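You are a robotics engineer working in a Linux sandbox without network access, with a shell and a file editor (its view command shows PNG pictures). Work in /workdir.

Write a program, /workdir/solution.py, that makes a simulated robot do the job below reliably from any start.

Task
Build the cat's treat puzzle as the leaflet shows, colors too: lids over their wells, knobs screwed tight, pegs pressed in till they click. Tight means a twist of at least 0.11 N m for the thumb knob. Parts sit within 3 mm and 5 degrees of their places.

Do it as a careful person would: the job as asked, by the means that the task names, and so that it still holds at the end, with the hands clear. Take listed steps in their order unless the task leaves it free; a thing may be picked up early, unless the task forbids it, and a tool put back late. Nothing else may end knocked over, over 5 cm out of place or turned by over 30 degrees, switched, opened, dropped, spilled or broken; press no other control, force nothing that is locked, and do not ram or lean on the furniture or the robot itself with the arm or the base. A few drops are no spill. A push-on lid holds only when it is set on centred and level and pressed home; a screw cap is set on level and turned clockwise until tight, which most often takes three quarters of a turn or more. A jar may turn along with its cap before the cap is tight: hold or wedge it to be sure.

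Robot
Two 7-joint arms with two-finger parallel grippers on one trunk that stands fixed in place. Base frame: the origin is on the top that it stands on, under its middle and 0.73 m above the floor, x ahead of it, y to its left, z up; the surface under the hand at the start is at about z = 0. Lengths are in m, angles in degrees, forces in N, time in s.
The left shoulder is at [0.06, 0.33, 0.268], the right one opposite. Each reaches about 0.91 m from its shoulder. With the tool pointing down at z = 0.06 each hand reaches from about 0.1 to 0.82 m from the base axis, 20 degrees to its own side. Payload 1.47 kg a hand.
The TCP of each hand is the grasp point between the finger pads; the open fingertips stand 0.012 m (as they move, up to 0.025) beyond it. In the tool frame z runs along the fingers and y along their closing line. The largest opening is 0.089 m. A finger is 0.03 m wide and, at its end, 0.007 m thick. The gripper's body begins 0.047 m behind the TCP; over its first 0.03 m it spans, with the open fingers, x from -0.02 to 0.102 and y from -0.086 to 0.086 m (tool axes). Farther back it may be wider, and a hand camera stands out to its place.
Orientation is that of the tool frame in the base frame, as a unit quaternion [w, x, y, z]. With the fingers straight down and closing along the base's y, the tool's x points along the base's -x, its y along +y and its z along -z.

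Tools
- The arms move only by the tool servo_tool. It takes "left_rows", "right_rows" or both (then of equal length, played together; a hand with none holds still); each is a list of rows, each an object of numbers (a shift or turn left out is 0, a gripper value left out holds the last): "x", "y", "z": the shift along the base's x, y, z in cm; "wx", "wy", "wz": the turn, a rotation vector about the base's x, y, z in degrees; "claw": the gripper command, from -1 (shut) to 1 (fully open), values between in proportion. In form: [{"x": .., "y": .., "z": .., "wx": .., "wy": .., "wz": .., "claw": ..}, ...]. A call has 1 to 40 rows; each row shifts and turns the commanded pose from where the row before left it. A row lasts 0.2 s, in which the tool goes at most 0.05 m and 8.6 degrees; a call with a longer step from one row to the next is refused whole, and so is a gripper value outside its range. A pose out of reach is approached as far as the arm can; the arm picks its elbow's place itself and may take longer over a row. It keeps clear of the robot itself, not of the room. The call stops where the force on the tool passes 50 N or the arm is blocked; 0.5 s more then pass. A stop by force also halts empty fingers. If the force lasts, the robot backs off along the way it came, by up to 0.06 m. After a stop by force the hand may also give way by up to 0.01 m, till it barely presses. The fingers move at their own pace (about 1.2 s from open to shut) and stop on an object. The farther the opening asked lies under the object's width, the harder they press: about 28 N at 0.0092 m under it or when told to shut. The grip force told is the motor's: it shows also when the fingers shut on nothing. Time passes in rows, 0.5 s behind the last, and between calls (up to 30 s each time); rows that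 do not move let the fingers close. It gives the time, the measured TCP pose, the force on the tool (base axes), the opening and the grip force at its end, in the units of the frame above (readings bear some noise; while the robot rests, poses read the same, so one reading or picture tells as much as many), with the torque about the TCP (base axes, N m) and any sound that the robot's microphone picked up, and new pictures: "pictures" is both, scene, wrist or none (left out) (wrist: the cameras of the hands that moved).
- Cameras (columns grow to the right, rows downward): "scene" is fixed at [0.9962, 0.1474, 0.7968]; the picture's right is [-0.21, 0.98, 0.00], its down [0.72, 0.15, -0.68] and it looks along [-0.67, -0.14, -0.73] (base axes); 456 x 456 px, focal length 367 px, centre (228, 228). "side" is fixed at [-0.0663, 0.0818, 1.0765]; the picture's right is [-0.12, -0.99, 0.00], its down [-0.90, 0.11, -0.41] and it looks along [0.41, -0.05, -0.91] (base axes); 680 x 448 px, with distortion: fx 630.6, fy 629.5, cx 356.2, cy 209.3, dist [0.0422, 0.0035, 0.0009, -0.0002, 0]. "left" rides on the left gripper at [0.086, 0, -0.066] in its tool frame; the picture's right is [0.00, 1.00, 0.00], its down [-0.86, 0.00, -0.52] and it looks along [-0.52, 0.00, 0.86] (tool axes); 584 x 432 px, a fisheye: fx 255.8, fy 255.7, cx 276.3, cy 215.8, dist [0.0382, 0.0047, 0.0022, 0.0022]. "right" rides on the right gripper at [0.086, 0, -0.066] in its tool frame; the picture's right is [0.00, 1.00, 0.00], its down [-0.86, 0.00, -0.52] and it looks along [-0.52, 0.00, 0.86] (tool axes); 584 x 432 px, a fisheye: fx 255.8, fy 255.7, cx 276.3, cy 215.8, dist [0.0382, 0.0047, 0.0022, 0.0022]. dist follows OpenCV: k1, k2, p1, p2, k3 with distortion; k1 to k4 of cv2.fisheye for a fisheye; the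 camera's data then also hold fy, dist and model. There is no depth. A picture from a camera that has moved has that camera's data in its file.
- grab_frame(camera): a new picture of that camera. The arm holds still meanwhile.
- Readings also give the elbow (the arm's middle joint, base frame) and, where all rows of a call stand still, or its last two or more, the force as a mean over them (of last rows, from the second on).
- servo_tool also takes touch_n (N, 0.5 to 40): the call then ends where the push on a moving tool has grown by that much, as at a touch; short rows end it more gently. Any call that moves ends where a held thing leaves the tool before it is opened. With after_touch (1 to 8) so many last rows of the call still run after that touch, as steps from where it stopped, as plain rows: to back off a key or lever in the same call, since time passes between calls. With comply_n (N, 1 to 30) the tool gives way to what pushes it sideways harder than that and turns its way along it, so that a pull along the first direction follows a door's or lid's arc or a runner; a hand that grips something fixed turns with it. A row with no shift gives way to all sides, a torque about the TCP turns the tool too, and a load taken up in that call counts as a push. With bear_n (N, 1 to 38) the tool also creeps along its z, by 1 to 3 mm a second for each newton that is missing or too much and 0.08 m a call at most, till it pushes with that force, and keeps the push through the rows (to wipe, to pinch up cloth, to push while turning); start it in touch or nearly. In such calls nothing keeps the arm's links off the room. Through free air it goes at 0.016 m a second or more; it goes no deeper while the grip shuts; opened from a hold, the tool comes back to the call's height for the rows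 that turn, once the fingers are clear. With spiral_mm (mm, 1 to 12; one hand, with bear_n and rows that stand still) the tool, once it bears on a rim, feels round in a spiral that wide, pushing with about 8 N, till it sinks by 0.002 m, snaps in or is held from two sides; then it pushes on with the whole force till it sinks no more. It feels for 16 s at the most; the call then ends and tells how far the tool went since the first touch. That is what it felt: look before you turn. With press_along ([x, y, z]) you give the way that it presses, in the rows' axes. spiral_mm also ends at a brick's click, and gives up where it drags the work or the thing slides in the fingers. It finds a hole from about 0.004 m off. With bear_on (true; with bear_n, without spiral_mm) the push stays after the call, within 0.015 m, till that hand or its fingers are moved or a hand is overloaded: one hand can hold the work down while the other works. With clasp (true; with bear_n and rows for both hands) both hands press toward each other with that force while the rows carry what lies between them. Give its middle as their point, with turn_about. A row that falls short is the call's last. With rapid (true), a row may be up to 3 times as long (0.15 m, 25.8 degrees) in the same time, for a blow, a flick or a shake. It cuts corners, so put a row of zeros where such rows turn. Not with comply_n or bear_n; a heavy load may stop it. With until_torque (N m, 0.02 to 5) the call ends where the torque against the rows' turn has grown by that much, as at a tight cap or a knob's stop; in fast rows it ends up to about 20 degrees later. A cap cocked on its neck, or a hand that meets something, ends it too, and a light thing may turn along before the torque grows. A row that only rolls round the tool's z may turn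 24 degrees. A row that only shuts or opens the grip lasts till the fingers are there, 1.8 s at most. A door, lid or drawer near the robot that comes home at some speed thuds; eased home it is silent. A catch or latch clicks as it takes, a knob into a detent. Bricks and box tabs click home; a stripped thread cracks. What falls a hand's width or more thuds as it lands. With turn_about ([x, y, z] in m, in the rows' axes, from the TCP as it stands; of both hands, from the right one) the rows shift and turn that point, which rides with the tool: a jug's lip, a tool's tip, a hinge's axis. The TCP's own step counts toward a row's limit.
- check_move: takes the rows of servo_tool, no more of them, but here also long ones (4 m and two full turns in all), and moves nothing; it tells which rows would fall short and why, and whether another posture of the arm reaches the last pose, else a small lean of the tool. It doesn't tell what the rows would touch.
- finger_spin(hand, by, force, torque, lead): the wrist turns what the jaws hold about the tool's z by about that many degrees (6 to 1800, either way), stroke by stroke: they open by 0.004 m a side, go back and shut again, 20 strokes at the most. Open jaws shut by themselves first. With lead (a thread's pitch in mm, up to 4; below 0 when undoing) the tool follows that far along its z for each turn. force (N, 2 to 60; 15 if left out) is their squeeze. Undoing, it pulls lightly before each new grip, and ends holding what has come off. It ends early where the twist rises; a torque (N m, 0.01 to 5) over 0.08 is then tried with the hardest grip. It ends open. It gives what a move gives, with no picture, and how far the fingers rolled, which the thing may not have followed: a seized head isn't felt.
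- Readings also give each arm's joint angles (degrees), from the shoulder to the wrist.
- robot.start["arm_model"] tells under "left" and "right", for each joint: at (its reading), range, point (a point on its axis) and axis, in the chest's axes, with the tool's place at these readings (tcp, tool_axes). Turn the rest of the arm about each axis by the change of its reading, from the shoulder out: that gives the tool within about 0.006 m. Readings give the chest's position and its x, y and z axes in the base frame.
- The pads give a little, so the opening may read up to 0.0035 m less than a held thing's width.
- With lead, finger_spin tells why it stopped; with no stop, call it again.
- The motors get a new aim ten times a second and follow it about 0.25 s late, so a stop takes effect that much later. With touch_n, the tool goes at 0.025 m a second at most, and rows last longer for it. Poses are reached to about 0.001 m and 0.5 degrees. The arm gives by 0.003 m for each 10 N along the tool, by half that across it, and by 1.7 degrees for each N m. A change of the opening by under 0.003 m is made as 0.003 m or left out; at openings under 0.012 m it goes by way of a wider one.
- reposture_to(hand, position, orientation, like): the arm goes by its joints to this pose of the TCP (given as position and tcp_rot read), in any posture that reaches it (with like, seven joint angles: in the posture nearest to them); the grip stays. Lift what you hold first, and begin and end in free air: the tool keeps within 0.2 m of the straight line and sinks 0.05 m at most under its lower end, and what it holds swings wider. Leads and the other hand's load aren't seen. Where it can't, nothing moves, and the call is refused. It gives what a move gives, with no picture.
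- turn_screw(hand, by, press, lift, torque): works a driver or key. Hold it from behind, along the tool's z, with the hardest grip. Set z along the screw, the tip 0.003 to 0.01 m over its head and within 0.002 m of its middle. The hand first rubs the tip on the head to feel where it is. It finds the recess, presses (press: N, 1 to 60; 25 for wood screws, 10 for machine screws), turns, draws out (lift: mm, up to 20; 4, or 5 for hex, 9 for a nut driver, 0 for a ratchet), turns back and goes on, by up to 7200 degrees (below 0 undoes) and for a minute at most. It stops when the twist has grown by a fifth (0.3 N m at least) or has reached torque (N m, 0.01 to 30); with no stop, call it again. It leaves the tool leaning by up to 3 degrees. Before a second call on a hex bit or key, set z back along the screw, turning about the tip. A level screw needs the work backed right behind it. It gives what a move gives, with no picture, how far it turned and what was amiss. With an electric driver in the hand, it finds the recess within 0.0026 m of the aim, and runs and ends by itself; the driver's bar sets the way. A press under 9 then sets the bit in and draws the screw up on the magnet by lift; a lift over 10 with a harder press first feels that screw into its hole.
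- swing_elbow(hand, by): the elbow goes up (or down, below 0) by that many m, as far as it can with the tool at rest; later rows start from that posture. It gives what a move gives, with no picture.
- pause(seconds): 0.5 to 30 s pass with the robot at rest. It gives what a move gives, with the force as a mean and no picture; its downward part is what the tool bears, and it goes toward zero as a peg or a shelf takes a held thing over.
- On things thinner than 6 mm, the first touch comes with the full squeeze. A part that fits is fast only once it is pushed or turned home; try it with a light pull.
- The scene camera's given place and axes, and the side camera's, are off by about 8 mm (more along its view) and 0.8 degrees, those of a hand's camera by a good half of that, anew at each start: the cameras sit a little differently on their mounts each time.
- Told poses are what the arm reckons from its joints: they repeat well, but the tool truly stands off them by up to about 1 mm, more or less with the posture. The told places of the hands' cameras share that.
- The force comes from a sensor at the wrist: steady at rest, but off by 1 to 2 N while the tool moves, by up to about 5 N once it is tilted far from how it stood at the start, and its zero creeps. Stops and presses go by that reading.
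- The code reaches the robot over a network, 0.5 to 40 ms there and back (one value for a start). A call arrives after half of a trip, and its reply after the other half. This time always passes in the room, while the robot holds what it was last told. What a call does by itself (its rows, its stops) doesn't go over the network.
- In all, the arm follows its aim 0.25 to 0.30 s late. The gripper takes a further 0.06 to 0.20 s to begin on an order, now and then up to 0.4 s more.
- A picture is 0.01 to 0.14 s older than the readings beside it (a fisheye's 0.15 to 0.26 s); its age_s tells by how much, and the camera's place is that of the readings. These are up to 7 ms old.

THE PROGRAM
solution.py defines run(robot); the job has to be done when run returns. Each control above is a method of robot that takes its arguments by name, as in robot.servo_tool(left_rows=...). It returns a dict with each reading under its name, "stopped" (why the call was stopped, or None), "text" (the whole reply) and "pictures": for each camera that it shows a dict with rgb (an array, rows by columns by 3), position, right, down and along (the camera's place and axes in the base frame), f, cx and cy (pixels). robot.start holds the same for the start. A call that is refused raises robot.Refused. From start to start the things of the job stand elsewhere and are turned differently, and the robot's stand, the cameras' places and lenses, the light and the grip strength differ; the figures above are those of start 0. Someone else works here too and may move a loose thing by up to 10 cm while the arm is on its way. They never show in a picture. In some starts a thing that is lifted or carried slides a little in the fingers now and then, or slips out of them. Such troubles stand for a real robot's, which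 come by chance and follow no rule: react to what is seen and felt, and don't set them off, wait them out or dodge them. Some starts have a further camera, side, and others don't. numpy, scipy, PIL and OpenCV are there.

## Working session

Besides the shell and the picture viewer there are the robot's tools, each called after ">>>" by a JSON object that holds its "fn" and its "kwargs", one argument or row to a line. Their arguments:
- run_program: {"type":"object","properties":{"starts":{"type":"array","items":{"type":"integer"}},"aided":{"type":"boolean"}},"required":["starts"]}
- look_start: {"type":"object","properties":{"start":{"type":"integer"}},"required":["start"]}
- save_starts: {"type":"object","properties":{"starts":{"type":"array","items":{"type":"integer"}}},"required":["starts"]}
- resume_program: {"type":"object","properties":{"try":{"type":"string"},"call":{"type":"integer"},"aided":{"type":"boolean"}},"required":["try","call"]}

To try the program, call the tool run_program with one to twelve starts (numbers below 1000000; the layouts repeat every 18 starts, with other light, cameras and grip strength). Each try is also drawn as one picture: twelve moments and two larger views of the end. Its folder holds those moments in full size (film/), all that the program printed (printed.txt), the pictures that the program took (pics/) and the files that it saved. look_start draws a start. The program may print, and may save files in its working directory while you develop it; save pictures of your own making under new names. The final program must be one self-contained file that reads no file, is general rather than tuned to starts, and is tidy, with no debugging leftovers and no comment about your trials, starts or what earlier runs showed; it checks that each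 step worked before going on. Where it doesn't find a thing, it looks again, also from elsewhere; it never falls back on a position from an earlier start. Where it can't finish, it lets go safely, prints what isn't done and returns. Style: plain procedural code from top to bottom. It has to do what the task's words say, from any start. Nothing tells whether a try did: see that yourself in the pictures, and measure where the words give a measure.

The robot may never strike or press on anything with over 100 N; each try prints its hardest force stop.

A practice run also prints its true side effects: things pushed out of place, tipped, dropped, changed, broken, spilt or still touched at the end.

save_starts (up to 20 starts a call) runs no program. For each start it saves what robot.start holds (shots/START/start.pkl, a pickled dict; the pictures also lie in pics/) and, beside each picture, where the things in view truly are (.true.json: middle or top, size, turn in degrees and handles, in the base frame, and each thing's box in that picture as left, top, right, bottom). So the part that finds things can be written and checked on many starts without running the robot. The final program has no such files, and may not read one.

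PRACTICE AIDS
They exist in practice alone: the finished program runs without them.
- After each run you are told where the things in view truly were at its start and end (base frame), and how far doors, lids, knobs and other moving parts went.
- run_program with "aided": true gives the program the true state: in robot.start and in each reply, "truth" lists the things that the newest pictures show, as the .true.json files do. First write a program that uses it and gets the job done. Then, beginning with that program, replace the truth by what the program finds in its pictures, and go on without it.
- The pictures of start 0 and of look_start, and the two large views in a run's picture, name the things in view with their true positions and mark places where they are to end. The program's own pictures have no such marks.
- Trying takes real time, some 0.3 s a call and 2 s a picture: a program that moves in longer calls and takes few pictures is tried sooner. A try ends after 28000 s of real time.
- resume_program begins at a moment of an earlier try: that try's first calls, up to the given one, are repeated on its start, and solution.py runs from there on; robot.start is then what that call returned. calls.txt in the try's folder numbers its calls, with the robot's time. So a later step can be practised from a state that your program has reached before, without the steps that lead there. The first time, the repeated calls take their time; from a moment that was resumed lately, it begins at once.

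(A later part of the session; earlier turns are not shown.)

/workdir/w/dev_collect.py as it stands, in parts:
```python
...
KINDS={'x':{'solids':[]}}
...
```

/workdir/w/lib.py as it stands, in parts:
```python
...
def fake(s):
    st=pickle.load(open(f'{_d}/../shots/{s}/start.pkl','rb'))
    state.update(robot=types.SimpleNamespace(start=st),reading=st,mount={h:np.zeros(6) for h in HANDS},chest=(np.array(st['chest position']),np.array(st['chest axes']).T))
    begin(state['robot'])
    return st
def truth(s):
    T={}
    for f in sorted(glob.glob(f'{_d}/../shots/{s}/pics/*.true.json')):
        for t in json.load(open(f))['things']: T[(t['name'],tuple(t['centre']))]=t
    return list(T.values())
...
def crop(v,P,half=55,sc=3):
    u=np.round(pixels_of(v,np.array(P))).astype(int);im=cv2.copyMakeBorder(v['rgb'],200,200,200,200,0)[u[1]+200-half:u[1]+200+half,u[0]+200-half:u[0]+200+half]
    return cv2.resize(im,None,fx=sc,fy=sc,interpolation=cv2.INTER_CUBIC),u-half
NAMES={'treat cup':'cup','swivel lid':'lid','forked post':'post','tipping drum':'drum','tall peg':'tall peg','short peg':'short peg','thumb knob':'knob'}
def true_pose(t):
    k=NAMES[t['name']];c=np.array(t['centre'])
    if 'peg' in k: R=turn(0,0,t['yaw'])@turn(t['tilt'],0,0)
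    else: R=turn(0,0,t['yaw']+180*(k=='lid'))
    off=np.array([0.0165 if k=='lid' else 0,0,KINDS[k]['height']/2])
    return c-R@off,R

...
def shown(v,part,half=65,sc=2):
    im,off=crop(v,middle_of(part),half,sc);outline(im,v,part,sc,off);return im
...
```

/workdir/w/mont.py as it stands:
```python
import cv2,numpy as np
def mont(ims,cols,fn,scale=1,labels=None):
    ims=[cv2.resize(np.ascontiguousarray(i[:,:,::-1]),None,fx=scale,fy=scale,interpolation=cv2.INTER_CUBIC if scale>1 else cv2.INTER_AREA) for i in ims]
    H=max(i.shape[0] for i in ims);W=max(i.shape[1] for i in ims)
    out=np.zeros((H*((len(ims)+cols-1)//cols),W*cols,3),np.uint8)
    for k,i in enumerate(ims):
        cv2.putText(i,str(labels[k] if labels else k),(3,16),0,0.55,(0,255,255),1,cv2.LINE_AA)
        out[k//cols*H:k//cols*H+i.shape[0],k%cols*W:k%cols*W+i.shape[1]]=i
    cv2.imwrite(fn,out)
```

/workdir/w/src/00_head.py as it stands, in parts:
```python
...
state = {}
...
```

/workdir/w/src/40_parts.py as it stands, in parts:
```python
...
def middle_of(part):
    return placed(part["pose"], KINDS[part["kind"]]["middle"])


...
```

```bash
cd /workdir/w; cat src/30_scene.py src/40_parts.py
```

```text
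# ---------------------------------------------------------------- keeping clear of things

def solid(pose, centre, half, is_round=False):
    """A box, or a cylinder about z, with its middle at a point of the given frame."""
    return (placed(pose, np.array(centre, float)), pose[1]), np.array(half, float), is_round


def distance_to(body, points):
    (position, rotation), half, is_round = body
    local = (points - position) @ rotation
    if is_round:
        over = np.c_[np.hypot(local[:, 0], local[:, 1]) - half[0], np.abs(local[:, 2]) - half[2]]
    else:
        over = np.abs(local) - half
    return np.linalg.norm(np.maximum(over, 0), axis=1) + np.minimum(over.max(1), 0)


def ground():
    """What parts may lie on: the table, the mat and the base."""
    return [solid(state["board"], (0, 0, -MAT_THICKNESS - 0.1), (3, 3, 0.1)),
            solid(state["board"], (0, 0, -0.05), (*MAT_HALF, 0.05)),
            solid(state["base"], (0, 0, -0.05), (*BASE[0], 0.05))]


def fixtures():
    """The racks, the leaflet, the gear beside the board, the camera pole and the arms' own columns."""
    board, room = state["board"], (np.zeros(3), np.eye(3))
    leaflet = chained(board, (LEAFLET_FOOT, turn(0, LEAFLET_LEAN, 0)))
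    bodies = [solid(board, RACK_TOP - [0, 0, 0.02], (*RACK[0], 0.02)),
              solid(board, STAND_TOP - [0, 0, 0.02], (*STAND_HALF, 0.02)),
              solid(leaflet, (0.05, 0, 0.153), (0.05, 0.212, 0.155)),
              solid(board, (0.35, 0, 0.07), (0.05, 0.212, 0.09)),
              solid(board, (-0.17, 0.70, 0), (0.17, 0.25, 0.08)),
              solid(board, (0.10, 0.85, 0), (0.15, 0.30, 0.25)),
              solid(board, (-0.08, -0.62, 0), (0.11, 0.14, 0.05)),
              solid(room, (0, 0, 0.4), (0.06, 0.06, 0.4), True)]
    bodies += [solid(state["base"], (*xy, 0.0125), (0.005, 0.005, 0.0125), True) for xy in STUDS]
    for hand in HANDS:
        x, y, z = state["shoulder"][hand]
        bodies += [solid(room, (x, y, 0), (0.065, 0.065, 0.02), True), solid(room, (x, y, 0), (0.048, 0.048, z), True),
                   solid(room, (x, y, z), (0.08, 0.08, 0.08), True)]
    return bodies


def solids_of(part):
    return [solid(part["pose"], *body) for body in KINDS[part["kind"]]["solids"]]


def obstacles(*ignored):
    """The fixtures and all parts that are not in a hand, but for the ignored ones."""
    skipped = [*ignored, *state["held"].values()]
    return fixtures() + [body for part in state["parts"] if not any(part is other for other in skipped)
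                         for body in solids_of(part)]


def hand_points(opening):
    boxes = hand_boxes(opening)
    return np.vstack([box_points(low, high, 0.006 if k < 4 else 0.014 if k < 14 else 0.03)
                      for k, (low, high) in enumerate(boxes)])


def clearance(points, bodies, enough=0.05):
    """The least distance between the points and the bodies, up to what is enough."""
    low, high = points.min(0) - enough, points.max(0) + enough
    least = enough
    for body in bodies:
        extent = np.abs(body[0][1]) @ body[1]
        if (body[0][0] + extent > low).all() and (body[0][0] - extent < high).all():
            least = min(least, distance_to(body, points).min())
    return least


def moving_points(hand, opening=None):
    """The hand and what it holds, in the tool frame."""
    points = hand_points(opening_of(hand) if opening is None else opening)
    part = state["held"].get(hand)
    if part is not None:
        points = np.vstack([points, placed(part["grip"], KINDS[part["kind"]]["outline"])])
    return points


def along(poses, step=0.02, swing=10.0):
    """Closely spaced poses on the straight lines through the given ones."""
    for start, end in zip(poses, poses[1:]):
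        shift, rotation = end[0] - start[0], turn_between(start[1], end[1])
        count = 1 + int(max(np.linalg.norm(shift) / step, np.linalg.norm(rotation) / swing))
        for share in np.arange(1, count + 1) / count:
            yield start[0] + share * shift, turn(share * rotation) @ start[1]


def route(hand, goal, start=None, joints=None):
    """The lowest clear way to the goal, up, over and down; gives its poses and the joints at its end."""
    start = tool_pose(hand) if start is None else start
    joints = reading(hand, "joint angles") if joints is None else joints
    points, bodies = moving_points(hand), ground() + obstacles()
    needed = min(0.018, *(clearance(placed(pose, points), bodies) - 0.002 for pose in (start, goal)))
    lowest = max(start[0][2], goal[0][2])
    best = (-1.0, None)
    for height in (0.0, *np.arange(lowest, max(0.34, lowest + 0.01), 0.03)):
        first, last = (shifted(pose, UP * max(0.0, height - pose[0][2])) for pose in (start, goal))
        over, end = winding(hand, first, last, joints)
        poses = [first, *over, goal]
        room = 1.0
        for pose in along([start, *poses]):
            room = min(room, clearance(placed(pose, points), bodies, 0.02))
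            if room < min(needed, best[0]):
                break
        if room > best[0]:
            best = (room, (poses, end))
        if room >= needed:
            break
    return best[1]


def near(hand, pose, shift=0.004, rotation=2.0):
    here = tool_pose(hand)
    return np.linalg.norm(here[0] - pose[0]) < shift and np.linalg.norm(turn_between(here[1], pose[1])) < rotation


def travel(hand, goal, opening=None):
    """Takes the hand to the goal, clear of everything known; tells whether it got there."""
    loaded = hand in state["held"]
    poses, _ = route(hand, goal)
    move(hand, *poses, step=0.025 if loaded else 0.04, swing=7.0 if loaded else 8.0, opening=opening)
    return near(hand, goal)


def posture_room(hand, pose):
    """How far the tightest joint stays from its end at this pose, in the usual posture."""
    joints = easy_joints(hand, pose)
    return -90.0 if joints is None else float(joint_room(hand, joints).min())


def effort(hand, pose):
    """How far the arm's joints have to turn to get to the pose."""
    joints = easy_joints(hand, pose)
    return np.inf if joints is None else float(np.abs(joints - reading(hand, "joint angles")).max())


def park(hand):
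    """Takes the hand out of the other's way, to its own end of the board."""
    goal = (state["shoulder"][hand] * [1, 1, 0] + [0.36, 0.07 * SIDE[hand], 0.30], pointing(90 * SIDE[hand]))
    return near(hand, goal, 0.02, 10) or travel(hand, goal)


def hidden_from(position, target, bodies):
    sight = np.linspace(position, target + unit(position - target) * 0.015, 40)
    return clearance(sight, bodies, 0.01) < 0.003


def viewpoints(hand, target, distance, ignored=(), pitches=(-20, 0, 15)):
    """Clear poses from which the hand's camera sees the target, the handiest first."""
    points, bodies = moving_points(hand), ground() + obstacles()
    screens = obstacles(*ignored)
    options = []
    for yaw, pitch in itertools.product(range(0, 360, 30), pitches):
        pose = looking_at(target, distance, yaw, pitch)
        if posture_room(hand, pose) > 8 and clearance(placed(pose, points), bodies) > 0.02:
            blocked = hidden_from(placed(pose, CAMERA_IN_TOOL), np.asarray(target), screens)
            options.append((effort(hand, pose) + 300 * blocked, pose))
    return [pose for _, pose in sorted(options, key=lambda option: option[0])]


# ---------------------------------------------------------------- finding the base and the board

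def find_base(views):
    """Sets the base's rough pose from the picture that shows it best; tells whether one does."""
    matches = [match_plate(view, BASE, (0.4, 0.0), 0.3, np.arange(0, 360, 4), [0.033]) for view in views]
    pose, score = max(matches, key=lambda match: match[1])
    state["base"] = pose
    state["board"] = shifted(pose, -UP * BASE_THICKNESS)
    return score > 0.4


def calibrate(hand):
    """Looks at the base from several sides to find where the hand's camera really sits."""
    sightings = []
    tours = [(0, -22, 0.26), (50, 18, 0.27), (100, -25, 0.22), (170, -12, 0.25), (110, 20, 0.28), (60, -10, 0.22),
             (20, 5, 0.28), (140, -15, 0.28)]
    for yaw, pitch, distance in tours:
        yaw = SIDE[hand] * yaw + heading(state["base"][1][:, 0])
        if travel(hand, looking_at(state["base"][0], distance, yaw, pitch)):
            view = shoot(hand)
            sighting = sight_base(view)
            if sighting is not None:
                sightings.append((view, sighting[1]))
        if len(sightings) >= 5:
            pose, error = fit_mount(hand, sightings)
            if error < 0.3:
                state["base"] = state["base for"][hand] = pose
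                return [view for view, _ in sightings]
    return None


def find_board(hand):
    """Sets the board's pose from its peg rack; tells whether the rack was seen."""
    guess = placed(state["board"], RACK_TOP)
    yaw = heading(state["base"][1][:, 0])
    for distance in (0.26, 0.34):
        for pose in viewpoints(hand, guess, distance, pitches=(-20,))[:3]:
            if not travel(hand, pose):
                continue
            view = shoot(hand)
            rack, score = match_plate(view, RACK, guess, 0.12, yaw + np.arange(-30, 31, 2), [guess[2]])
            rack, edges = fit_rims(view, rack, rims_of(RACK), open_pixels(view), (4, 3, 2),
                                   np.array([0, 0, 3e3, 1e5, 1e5, 0]))
            if score > 0.4 and len(edges[0]) > 80:
                state["board"] = chained((rack[0] * [1, 1, 0] + guess * UP, rack[1]), (-RACK_TOP, np.eye(3)))
                return view
    return None


def begin(robot):
    start = robot.start
    state.clear()
    state.update({"robot": robot, "reading": start, "parts": [], "held": {}, "base for": {},
                  "balance": {hand: (0.0, 0.0, 130.0) for hand in HANDS},
                  "mount": {hand: np.zeros(6) for hand in HANDS},
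                  "chest": (np.array(start["chest position"]), np.array(start["chest axes"]).T)})
    state["shoulder"] = {hand: arm_at(hand, np.zeros(7))[1][0] for hand in HANDS}


# ---------------------------------------------------------------- seeing the parts

def tints_of(view):
    """For each colour, how surely each pixel shows it (0 to 1). The blue mat sets the white balance."""
    if "tints" not in view:
        smooth = cv2.GaussianBlur(view["rgb"].astype(np.float32), (0, 0), 0.8) + 3
        r, b, light = np.log(smooth[..., 0] / smooth[..., 1]), np.log(smooth[..., 2] / smooth[..., 1]), smooth.mean(2)
        mat = (b - r > 0.16) & (b - r < 0.55) & (r < 0) & (b > 0.02) & (light > 45)
        if mat.sum() > 1500:
            state["balance"][view["hand"]] = (np.median(r[mat]) + 0.2, np.median(b[mat]) - 0.165,
                                              np.percentile(light[mat], 75))
        red_cast, blue_cast, level = state["balance"][view["hand"]]
        r, b, light = r - red_cast, b - blue_cast, light / level
        rules = {"teal": (-0.50 - r, 0.16 - abs(b)),
                 "green": (-0.14 - r, -0.23 - b),
                 "orange": (r - 0.40, -0.30 - b, r + 0.32 * b - 0.2, light - 0.3),
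                 "red": (r - 0.42, b + 0.22, 0.42 - b),
                 "yellow": (-0.5 - b, r + 0.1, -0.32 * b - r),
                 "blue": (b - 0.25, -0.04 - r, b + 0.6 * r - 0.11),
                 "purple": (b - 0.2, r - 0.02, b - 0.7 * r),
                 "white": (0.1 - abs(r), 0.1 - abs(b), (light - 0.42) / 3),
                 "brown": (r - 0.1, 0.02 - b, 0.56 - r, 1.5 * (r + 0.6 * b - 0.07), (0.95 - light) / 3),
                 "wood": (r - 0.04, -0.1 - b, 0.38 - r, b + 0.65)}
        view["tints"] = {name: np.clip(0.5 + 8 * np.minimum.reduce(rule), 0, 1) for name, rule in rules.items()}
        view["soft"] = cv2.GaussianBlur(view["rgb"].astype(np.float32), (0, 0), 0.6)
    return view["tints"]


def crosses(body, origin, points):
    """Whether the line of sight from the origin to each point passes through the body."""
    (position, rotation), half, is_round = body
    half = half - 0.0008
    start, ray = (origin - position) @ rotation, (points - origin) @ rotation + 1e-12
    first, second = (-half - start) / ray, (half - start) / ray
    enter, leave = np.minimum(first, second).max(1), np.maximum(first, second).min(1)
    if is_round:
        square = (ray[:, :2] ** 2).sum(1)
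        middle = -(ray[:, :2] @ start[:2]) / square
        spread = np.sqrt(np.maximum(middle ** 2 - (start[:2] @ start[:2] - half[0] ** 2) / square, 0))
        enter, leave = np.maximum(enter, middle - spread), np.minimum(leave, middle + spread)
    return np.maximum(enter, 0) < np.minimum(leave, 1)


def screens_for(view, part):
    """What can stand between the camera and the part."""
    origin, middle = view["pose"][0], middle_of(part)
    bodies = ground()[1:] + obstacles(part, *part.get("twins", ()))
    bodies += [solid(view["tool"], (low + high) / 2, np.abs(high - low) / 2 + 0.001)
               for low, high in hand_boxes(view["opening"] + 0.002)[:11]]
    sight = np.linspace(origin, middle, 16)
    return [body for body in bodies if distance_to(body, sight).min() < 0.07]


def in_sight(view, points, screens):
    pixels = pixels_of(view, points)
    seen = (np.linalg.norm(pixels - [view["cx"], view["cy"]], axis=1) < 1.1 * view["f"])
    seen &= ((pixels > 3) & (pixels < np.array(view["rgb"].shape[1::-1]) - 4)).all(1)
    for body in screens:
        seen &= ~crosses(body, view["pose"][0], points)
    return seen


def contour_of(view, part, screens):
    """The part's visible outlines and hole rims, as (colour, is a hole, points, outward normals)."""
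    kind, pose = KINDS[part["kind"]], part["pose"]
    loops = [(colour, False, points) for colour, points in kind["pieces"]]
    if (view["pose"][0] - middle_of(part)) @ pose[1][:, 2] > 0.03:
        loops += [(kind["pieces"][len(kind["pieces"]) > 1][0], True, ring(radius) + centre)
                  for centre, radius in kind["holes"]]
    screens = screens + solids_of(part)
    contour = []
    for colour, is_hole, points in loops:
        pixels = pixels_of(view, placed(pose, points))
        hull = cv2.convexHull(pixels.astype(np.float32), returnPoints=False)[:, 0]
        hull = np.r_[hull, hull[0]]
        length = np.r_[0, np.cumsum(np.linalg.norm(np.diff(pixels[hull], axis=0), axis=1))]
        stops = np.linspace(0, length[-1], int(np.clip(length[-1] / 3, 10, 90)), endpoint=False)
        here, ahead = (np.stack([np.interp(stops + s, length, points[hull, k]) for k in range(3)], -1)
                       for s in (0.1, 0.3))
        normals = unit(pixels_of(view, placed(pose, ahead)) - pixels_of(view, placed(pose, here)))[:, ::-1] * [1, -1]
        seen = in_sight(view, placed(pose, here), screens)
        contour.append((colour or part["colour"], is_hole, here[seen], normals[seen] * (-1 if is_hole else 1)))
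    return [loop for loop in contour if len(loop[2])]


def contour_edges(view, part, screens, reach):
    """For each contour point the best edge along its normal: (points, edge pixels, normals, trust)."""
    tints, offsets, found = tints_of(view), np.arange(-reach - 3, reach + 3.1, 0.5), []
    for colour, is_hole, points, normals in contour_of(view, part, screens):
        pixels = pixels_of(view, placed(part["pose"], points))
        lines = pixels[:, None] + offsets[:, None] * normals[:, None]
        shades, tint = sampled(view["soft"], lines), sampled(tints[colour], lines)
        change = shades[:, 2:] - shades[:, :-2]
        slope = np.maximum(-change.sum(2), 0) / 1.7 if is_hole else np.linalg.norm(change, axis=2)
        contrast = np.tanh(slope[:, 4:-4] / (3 + 0.1 * shades[:, 5:-5].mean(2)))
        inside, outside = np.maximum(tint[:, :-10], tint[:, 2:-8]), np.minimum(tint[:, 8:-2], tint[:, 10:])
        trust = contrast * (0.25 + 0.75 * inside) * (1 if is_hole else 1 - 0.6 * outside)
        peaks = (slope[:, 4:-4] >= slope[:, 3:-5]) & (slope[:, 4:-4] >= slope[:, 5:-3])
        best = (trust * peaks * np.exp(-0.5 * (offsets[5:-5] / (reach + 1)) ** 2)).argmax(1)
        rows = np.arange(len(best))
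        before, peak, after = (slope[rows, best + 4 + k] for k in (-1, 0, 1))
        fine = np.clip(0.5 * (before - after) / np.minimum(before - 2 * peak + after, -1e-9), -1, 1)
        found.append((points, pixels + (offsets[best + 5] + 0.5 * fine)[:, None] * normals, normals,
                      (trust * peaks)[rows, best]))
    if not found:
        return np.zeros((0, 3)), np.zeros((0, 2)), np.zeros((0, 2)), np.zeros(0)
    return tuple(np.concatenate(column) for column in zip(*found))


def middle_of(part):
    return placed(part["pose"], KINDS[part["kind"]]["middle"])


def fitted(part, views, reaches=(8, 5, 3, 2), slack=(0.02, 0.02, 0.02, 30, 30, 30), axes=np.eye(3)):
    """The part moved till its contour lies on the pictures' edges, with the share that does as its score.

    slack tells how far its middle may be off and it may be turned, along and about the given axes.
    """
    middle = KINDS[part["kind"]]["middle"]
    start = (middle_of(part), part["pose"][1])
    stiffness = 1.5 / np.r_[slack[:3], np.radians(slack[3:])]
    screens = [screens_for(view, part) for view in views]

    def pose_for(change):
        return chained(nudged(start, np.r_[axes @ change[:3], axes @ change[3:]]), (-middle, np.eye(3)))

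    def misses(change):
        return np.concatenate([rim_errors(view, pose_for(change), found[:3]) for view, found in zip(views, edges)])

    change = np.zeros(6)
    for reach in reaches:
        edges = [contour_edges(view, dict(part, pose=pose_for(change)), bodies, reach)
                 for view, bodies in zip(views, screens)]
        trust = np.concatenate([found[3] for found in edges])
        for _ in range(4):
            errors = misses(change)
            slopes = np.stack([(misses(change + step) - errors) / 1e-5 for step in 1e-5 * np.eye(6)], 1)
            weights = trust ** 2 / (1 + (errors / (0.25 * reach)) ** 2)
            change = change - np.linalg.solve(slopes.T @ (weights[:, None] * slopes) + np.diag(stiffness ** 2),
                                              slopes.T @ (weights * errors) + stiffness ** 2 * change)
    agree = trust * np.exp(-0.5 * misses(change) ** 2)
    scores = [share.sum() / (len(share) + 10) for share in np.split(agree, np.cumsum([len(e[3]) for e in edges])[:-1])]
    return dict(part, pose=pose_for(change), score=float(agree.sum() / (len(agree) + 10)), scores=scores,
                shown=[len(found[3]) for found in edges])


def floor_under(point):
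    """The height of the table, the mat, the base or a rack under the point."""
    bodies = ground() + fixtures()[:2]
    tops = [body[0][0][2] + body[1][2] for body in bodies]
    return max(top for top, body in zip(tops, bodies) if distance_to(body, np.array([[*point[:2], top - 0.001]]))[0] < 0)


def overlap(view, part, mask, usable):
    """How well the pieces in the part's own colour cover a mask, where the picture is usable."""
    drawn = np.zeros(mask.shape, np.uint8)
    paint_own(drawn, view, part)
    x, y, width, height = cv2.boundingRect(drawn)
    window = np.s_[max(y - 5, 0):y + height + 5, max(x - 5, 0):x + width + 5]
    drawn, mask = (drawn[window] > 0) & usable[window], mask[window] > 0
    return (drawn & mask).sum() / ((drawn | mask).sum() + 20)


def paint_own(mask, view, part, value=1):
    for colour, points in KINDS[part["kind"]]["pieces"]:
        if colour is None:
            paint_hull(mask, view, placed(part["pose"], points), value)


def guesses_at(view, pixel, kind, colour):
    """The ways in which such a part could rest with the middle of its colour at this pixel."""
    shape = KINDS[kind]
    own = np.vstack([points for tint, points in shape["pieces"] if tint is None])
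    centre = (own.min(0) + own.max(0)) / 2
    floor = floor_under(points_at_height(view, pixel, state["board"][0][2] + 0.015))
    for rest, yaws in shape["rests"]:
        height = floor + (rest @ centre)[2] - (shape["outline"] @ rest.T)[:, 2].min()
        for yaw in yaws:
            rotation = turn(0, 0, yaw) @ rest
            position = points_at_height(view, pixel, height) - rotation @ centre
            yield {"kind": kind, "colour": colour, "pose": (position, rotation)}


def in_work_area(point):
    x, y, _ = placed(inverse(state["board"]), point)
    return -MAT_HALF[0] - 0.09 < x < MAT_HALF[0] + 0.19 and -MAT_HALF[1] - 0.2 < y < MAT_HALF[1] + 0.09


def candidates_in(view, kind, colour, known=()):
    """Parts of this kind and colour that the picture shows, but for the known ones."""
    usable = open_pixels(view)
    mask = ((tints_of(view)[colour] > 0.5) & usable).astype(np.uint8)
    mask = cv2.morphologyEx(cv2.morphologyEx(mask, cv2.MORPH_OPEN, np.ones((2, 2))), cv2.MORPH_CLOSE, np.ones((3, 3)))
    for part in known:
        paint_own(mask, view, part, 0)
    mask = cv2.morphologyEx(mask, cv2.MORPH_OPEN, np.ones((3, 3)))
    count, labels, stats, centres = cv2.connectedComponentsWithStats(mask)
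    standing = fixtures()[2:4] + fixtures()[7:]
    found = []
    for k in 1 + np.argsort(-stats[1:, cv2.CC_STAT_AREA])[:25]:
        spot = points_at_height(view, centres[k], state["board"][0][2] + KINDS[kind]["height"] / 3)
        size = stats[k, cv2.CC_STAT_AREA] * (np.linalg.norm(spot - view["pose"][0]) / view["f"]) ** 2
        size /= KINDS[kind]["area"]
        if not (0.15 < size < 4 and in_work_area(spot) and in_sight(view, spot[None], standing)[0]):
            continue
        blob = np.argwhere(labels == k)[:, ::-1].astype(float)
        spread = np.linalg.svd(blob - centres[k], full_matrices=False)
        lengthwise = spread[2][0] * spread[1][0] / np.sqrt(len(blob))
        seeds = [centres[k]] + ([centres[k] + lengthwise, centres[k] - lengthwise] if size > 1.3 else [])
        guesses = [guess for seed in seeds for guess in guesses_at(view, seed, kind, colour)]
        guesses.sort(key=lambda guess: -overlap(view, guess, mask, usable))
        fits = [settled(dict(guess, twins=loose_parts(kind, colour)), [view]) for guess in varied(guesses)]
        for fit in fits:
            fit["cover"] = overlap(view, fit, mask, usable)
        found.append(max(fits, key=merit))
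    return [part for part in found if part["cover"] > 0.25 and part["score"] > 0.2]


def varied(guesses, count=4):
    """The first few guesses whose orientations differ clearly."""
    chosen = []
    for guess in guesses:
        if all(np.trace(guess["pose"][1].T @ other["pose"][1]) < 2.8 for other in chosen):
            chosen.append(guess)
        if len(chosen) == KINDS[guess["kind"]].get("guesses", count):
            break
    return chosen


def settled(part, views):
    """The part fitted on the understanding that it rests about as guessed."""
    return fitted(part, views, (8, 4, 2), (0.02, 0.02, 0.002, 4, 4, 30))


def merit(part):
    return part["score"] + 0.3 * part.get("cover", 0)


def loose_parts(kind, colour):
    return [part for part in state["parts"] if (part["kind"], part["colour"]) == (kind, colour) and not part.get("built")]
```

```bash
cd /workdir/w; cat lib.py dev_collect.py t8.py mk.sh
```

```text
import glob,os,pickle,json,time,types
_d=os.path.dirname(os.path.abspath(__file__))
exec(''.join(open(f).read() for f in sorted(glob.glob(_d+'/src/*.py'))))
from mont import mont
np.set_printoptions(precision=4,suppress=True,linewidth=200)
def fake(s):
    st=pickle.load(open(f'{_d}/../shots/{s}/start.pkl','rb'))
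    state.update(robot=types.SimpleNamespace(start=st),reading=st,mount={h:np.zeros(6) for h in HANDS},chest=(np.array(st['chest position']),np.array(st['chest axes']).T))
    begin(state['robot'])
    return st
def truth(s):
    T={}
    for f in sorted(glob.glob(f'{_d}/../shots/{s}/pics/*.true.json')):
        for t in json.load(open(f))['things']: T[(t['name'],tuple(t['centre']))]=t
    return list(T.values())
def ortho(v,x0,x1,y0,y1,z,res,grid=None):
    X,Y=np.meshgrid(np.arange(x1,x0,-res),np.arange(y1,y0,-res),indexing='ij')
    uv=pixels_of(v,np.stack([X,Y,X*0+z],-1)).astype(np.float32)
    im=cv2.remap(v['rgb'],uv[...,0],uv[...,1],cv2.INTER_CUBIC)
    if grid:
        n=int(round(grid/res));im[::n,::4]=(255,0,0);im[::4,::n]=(255,0,0)
    return im
def old(d):
    h=d[1];q=Rotation.from_matrix(d[3][1]).as_quat()
    state['reading']={h+'_position':d[3][0],h+'_tcp_rot':[q[3],*q[:3]],h+'_width':d[4]}
    return as_view(h,d[2])
def draw(im,v,P,col=(0,255,0),sc=1,off=(0,0),line=False):
    uv=(pixels_of(v,P)-off+0.5)*sc-0.5
    if line: cv2.polylines(im,[np.round(uv*16).astype(np.int32)],True,col,1,cv2.LINE_AA,4)
    else:
        for u in uv: cv2.circle(im,tuple(int(a) for a in np.round(u*16)),12,col,-1,cv2.LINE_AA,4)
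def tri(obs):
    A=np.zeros((3,3));b=np.zeros(3)
    for v,uv in obs:
        d=rays_of(v,np.array(uv,float));M=np.eye(3)-np.outer(d,d);A+=M;b+=M@v['pose'][0]
    return np.linalg.solve(A,b)
def crop(v,P,half=55,sc=3):
    u=np.round(pixels_of(v,np.array(P))).astype(int);im=cv2.copyMakeBorder(v['rgb'],200,200,200,200,0)[u[1]+200-half:u[1]+200+half,u[0]+200-half:u[0]+200+half]
    return cv2.resize(im,None,fx=sc,fy=sc,interpolation=cv2.INTER_CUBIC),u-half
NAMES={'treat cup':'cup','swivel lid':'lid','forked post':'post','tipping drum':'drum','tall peg':'tall peg','short peg':'short peg','thumb knob':'knob'}
def true_pose(t):
    k=NAMES[t['name']];c=np.array(t['centre'])
    if 'peg' in k: R=turn(0,0,t['yaw'])@turn(t['tilt'],0,0)
    else: R=turn(0,0,t['yaw']+180*(k=='lid'))
    off=np.array([0.0165 if k=='lid' else 0,0,KINDS[k]['height']/2])
    return c-R@off,R

def outline(im,v,part,sc=1,off=(0,0),col=(0,255,0)):
    K=KINDS[part['kind']];p=part['pose']
    for c,P in K['pieces']:
        W=placed(p,P);h=cv2.convexHull(pixels_of(v,W).astype(np.float32),returnPoints=False)[:,0];W=W[h]
        W=np.vstack([np.linspace(a,b,5,endpoint=False) for a,b in zip(W,np.roll(W,-1,0))]);draw(im,v,W,col,sc,off,True)
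    for c,r in K['holes']: draw(im,v,placed(p,ring(r)+c),(255,0,255),sc,off,True)
def shown(v,part,half=65,sc=2):
    im,off=crop(v,middle_of(part),half,sc);outline(im,v,part,sc,off);return im
def versus(part,T):
    c=middle_of(part);t=min([t for t in T if NAMES.get(t['name'])==part['kind']],key=lambda t:np.linalg.norm(c-t['centre']))
    R=part['pose'][1]
    if 'peg' in part['kind']: dy=wrapped(heading(R[:,2])-t['yaw']-90,180);dt=abs(tilt_of(R[:,2])-90)-abs(t['tilt']-90)
    else: dy=0 if part['kind'] in('cup','knob') else wrapped(heading(R[:,0])-t['yaw']-180*(part['kind']=='lid'),360 if part['kind']=='lid' else 180);dt=tilt_of(R[:,2])-t['tilt']
    return f"{part['kind']:9s} {part['colour']:6s} at {np.array(t['centre'])} err {((c-t['centre'])*1000).round(1)} yaw {dy:.1f} tilt {dt:.1f} score {part.get('score',0):.2f} cover {part.get('cover',0):.2f}"
import pickle,time
KINDS={'x':{'solids':[]}}
def run(robot):
    begin(robot)
    T={}
    for t in robot.start['truth']: T[(t['name'],tuple(t['centre']))]=t
    for t in T.values():
        if t['name'] in('puzzle base','treat puzzle leaflet','blue project board'): continue
        KINDS[t['name']]={'solids':[((0,0,0),(.03,.03,t['foot_top_z'][1]-t['centre'][2]),True)]}
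        state['parts'].append({'kind':t['name'],'pose':(np.array(t['centre']),np.eye(3)),'truth':t})
    print(find_base([as_view(h,robot.start['pictures'][h]) for h in HANDS]))
    D=[];cal={}
    for h in HANDS:
        park(OTHER[h]);t=time.time()
        cal[h]=calibrate(h);print(h,state['mount'][h].round(4),state['base'][0].round(4),turn_between(np.eye(3),state['base'][1]).round(2),len(cal[h]),time.time()-t)
        if h=='right': cal['rack']=find_board(h);print('board',state['board'][0].round(4),turn_between(np.eye(3),state['board'][1]).round(2))
        for part in sorted(state['parts'],key=lambda p:p['pose'][0][1]*SIDE[h]):
            c=part['pose'][0]
            if ('left' if part['kind'] in('treat cup','forked post','tipping drum') else 'right')!=h: continue
            V=[];d=0.16 if c[2]<0.04 else 0.2
            ps=viewpoints(h,c,d,[part]) or viewpoints(h,c,d+.06,[part]) or viewpoints(h,c,d+.12,[part],(-30,0,30))
            for p in ps:
                if V and np.linalg.norm(placed(p,CAMERA_IN_TOOL)-V[0]['pose'][0])<0.08: continue
                ok=travel(h,p)
                if not ok: print('short',part['kind'],c,state['reading']['stopped'],reading(h,'joint angles'),easy_joints(h,p).round())
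                V.append(shoot(h))
                if len(V)==2: break
            if len(V)<2: print('no view',part['kind'],c)
            D.append((part['truth'],V))
    pickle.dump((D,cal,{k:state[k] for k in('base','board','mount','base for')}),open('data.pkl','wb'))
from lib import *
import sys
out=[]
for s in (0,5,12):
    fake(s);D,cal,st=pickle.load(open(f'data{s}.pkl','rb'));state.update(st);T=truth(s);ims=[]
    for t,V in D:
        k=NAMES[t['name']];state['base']=st['base for'][V[0]['hand']];t0=time.time()
        C=[c for col in set(KINDS[k]['colours']) for c in candidates_in(V[0],k,col)]
        if not C: print('NONE',t);continue
        c=min(C,key=lambda c:np.linalg.norm(middle_of(c)-t['centre']))
        f=fitted(c,V);print(s,versus(f,T),round(c['score'],2),len(C),round(time.time()-t0,2));out.append((s,f,V))
        ims+=[shown(v,f) for v in V]
    mont(ims,7,f'v{s}.png')
pickle.dump(out,open('fits.pkl','wb'))
#!/bin/bash
cd /workdir/w; cat src/*.py $@ > ../solution.py; python3 -m py_compile ../solution.py; rm -rf ../__pycache__
```

```bash
cd /workdir/w; rm -f fits.pkl d0.pkl d1.pkl m_*.png; sed -i '$d' t8.py; cat mont.py
```

```text
import cv2,numpy as np
def mont(ims,cols,fn,scale=1,labels=None):
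    ims=[cv2.resize(np.ascontiguousarray(i[:,:,::-1]),None,fx=scale,fy=scale,interpolation=cv2.INTER_CUBIC if scale>1 else cv2.INTER_AREA) for i in ims]
    H=max(i.shape[0] for i in ims);W=max(i.shape[1] for i in ims)
    out=np.zeros((H*((len(ims)+cols-1)//cols),W*cols,3),np.uint8)
    for k,i in enumerate(ims):
        cv2.putText(i,str(labels[k] if labels else k),(3,16),0,0.55,(0,255,255),1,cv2.LINE_AA)
        out[k//cols*H:k//cols*H+i.shape[0],k%cols*W:k%cols*W+i.shape[1]]=i
    cv2.imwrite(fn,out)
```

View /workdir/w/v5.png

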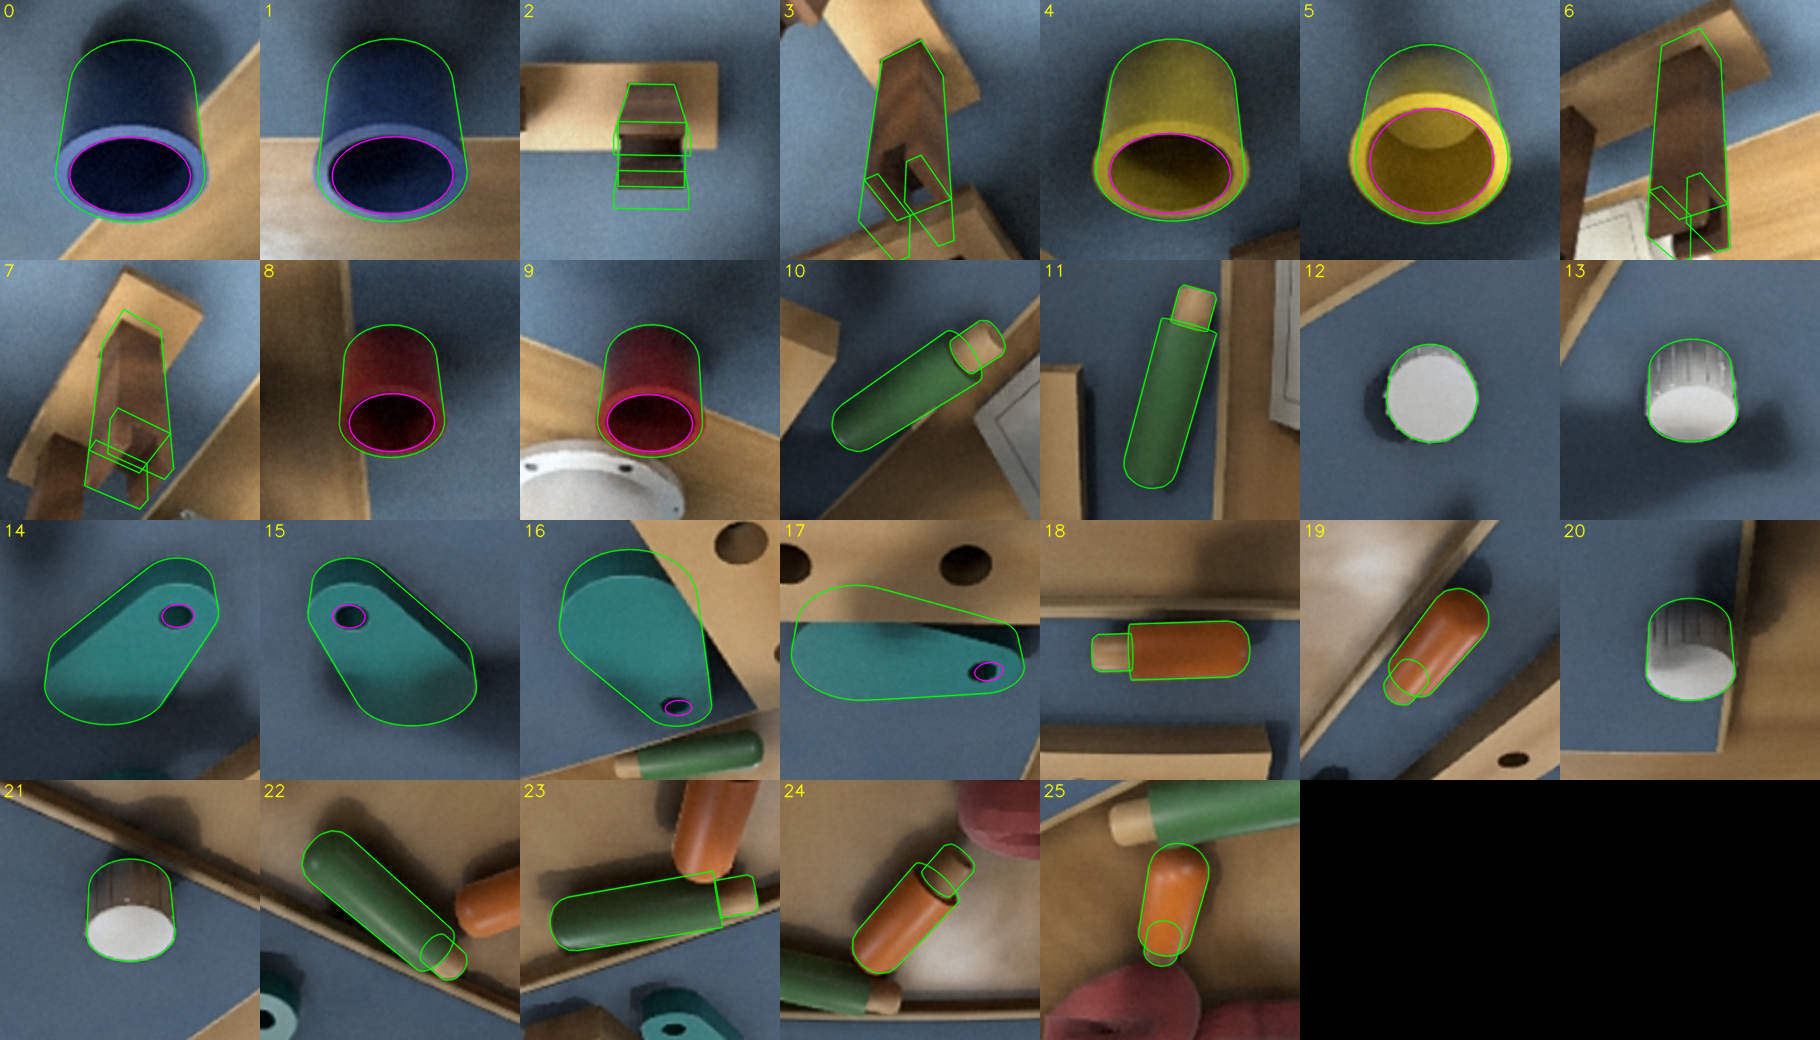

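View /workdir/start0/pics/000_scene.png

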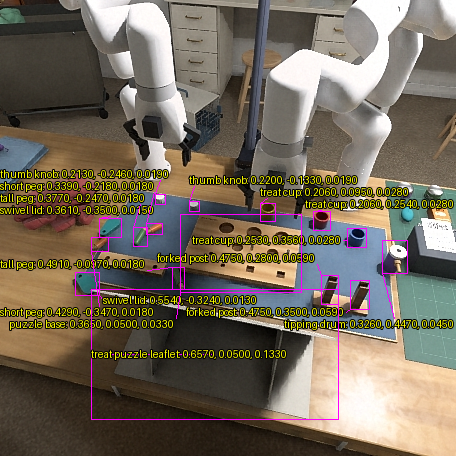

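```bash
cd /workdir/w; cat > t9.py <<'E'
from lib import *
ims=[]
for s in (0,5,12):
    fake(s);D,cal,st=pickle.load(open(f'data{s}.pkl','rb'));state.update(st);T=truth(s)
    for t,V in D:
        k=NAMES[t['name']];state['base']=st['base for'][V[0]['hand']]
        if k in('drum',):
            print(s,t, state['base'][0], [x for x in T if x['name']=='puzzle base'][0]['centre'])
            for v in V:
                p={'kind':k,'colour':KINDS[k]['colours'][0],'pose':true_pose(t)}
                ims.append(crop(v,middle_of(p),90,2)[0]);ims.append(shown(v,p,90,2))
mont(ims,4,'v.png')
E
python3 t9.py
```

```text
0 {'name': 'tipping drum', 'centre': [0.326, 0.447, 0.045], 'size': [0.106, 0.042, 0.072], 'yaw': -176.0, 'tilt': 0, 'foot_top_z': [0.009, 0.081]} [0.3642 0.0511 0.0342] [0.365, 0.05, 0.033]
5 {'name': 'tipping drum', 'centre': [0.368, 0.413, 0.045], 'size': [0.106, 0.042, 0.072], 'yaw': -127.0, 'tilt': 0, 'foot_top_z': [0.009, 0.081]} [0.3639 0.0494 0.0338] [0.365, 0.05, 0.033]
12 {'name': 'tipping drum', 'centre': [0.522, 0.432, 0.045], 'size': [0.106, 0.042, 0.072], 'yaw': -84.0, 'tilt': 0, 'foot_top_z': [0.009, 0.081]} [0.3662 0.0513 0.034 ] [0.365, 0.05, 0.033]
```

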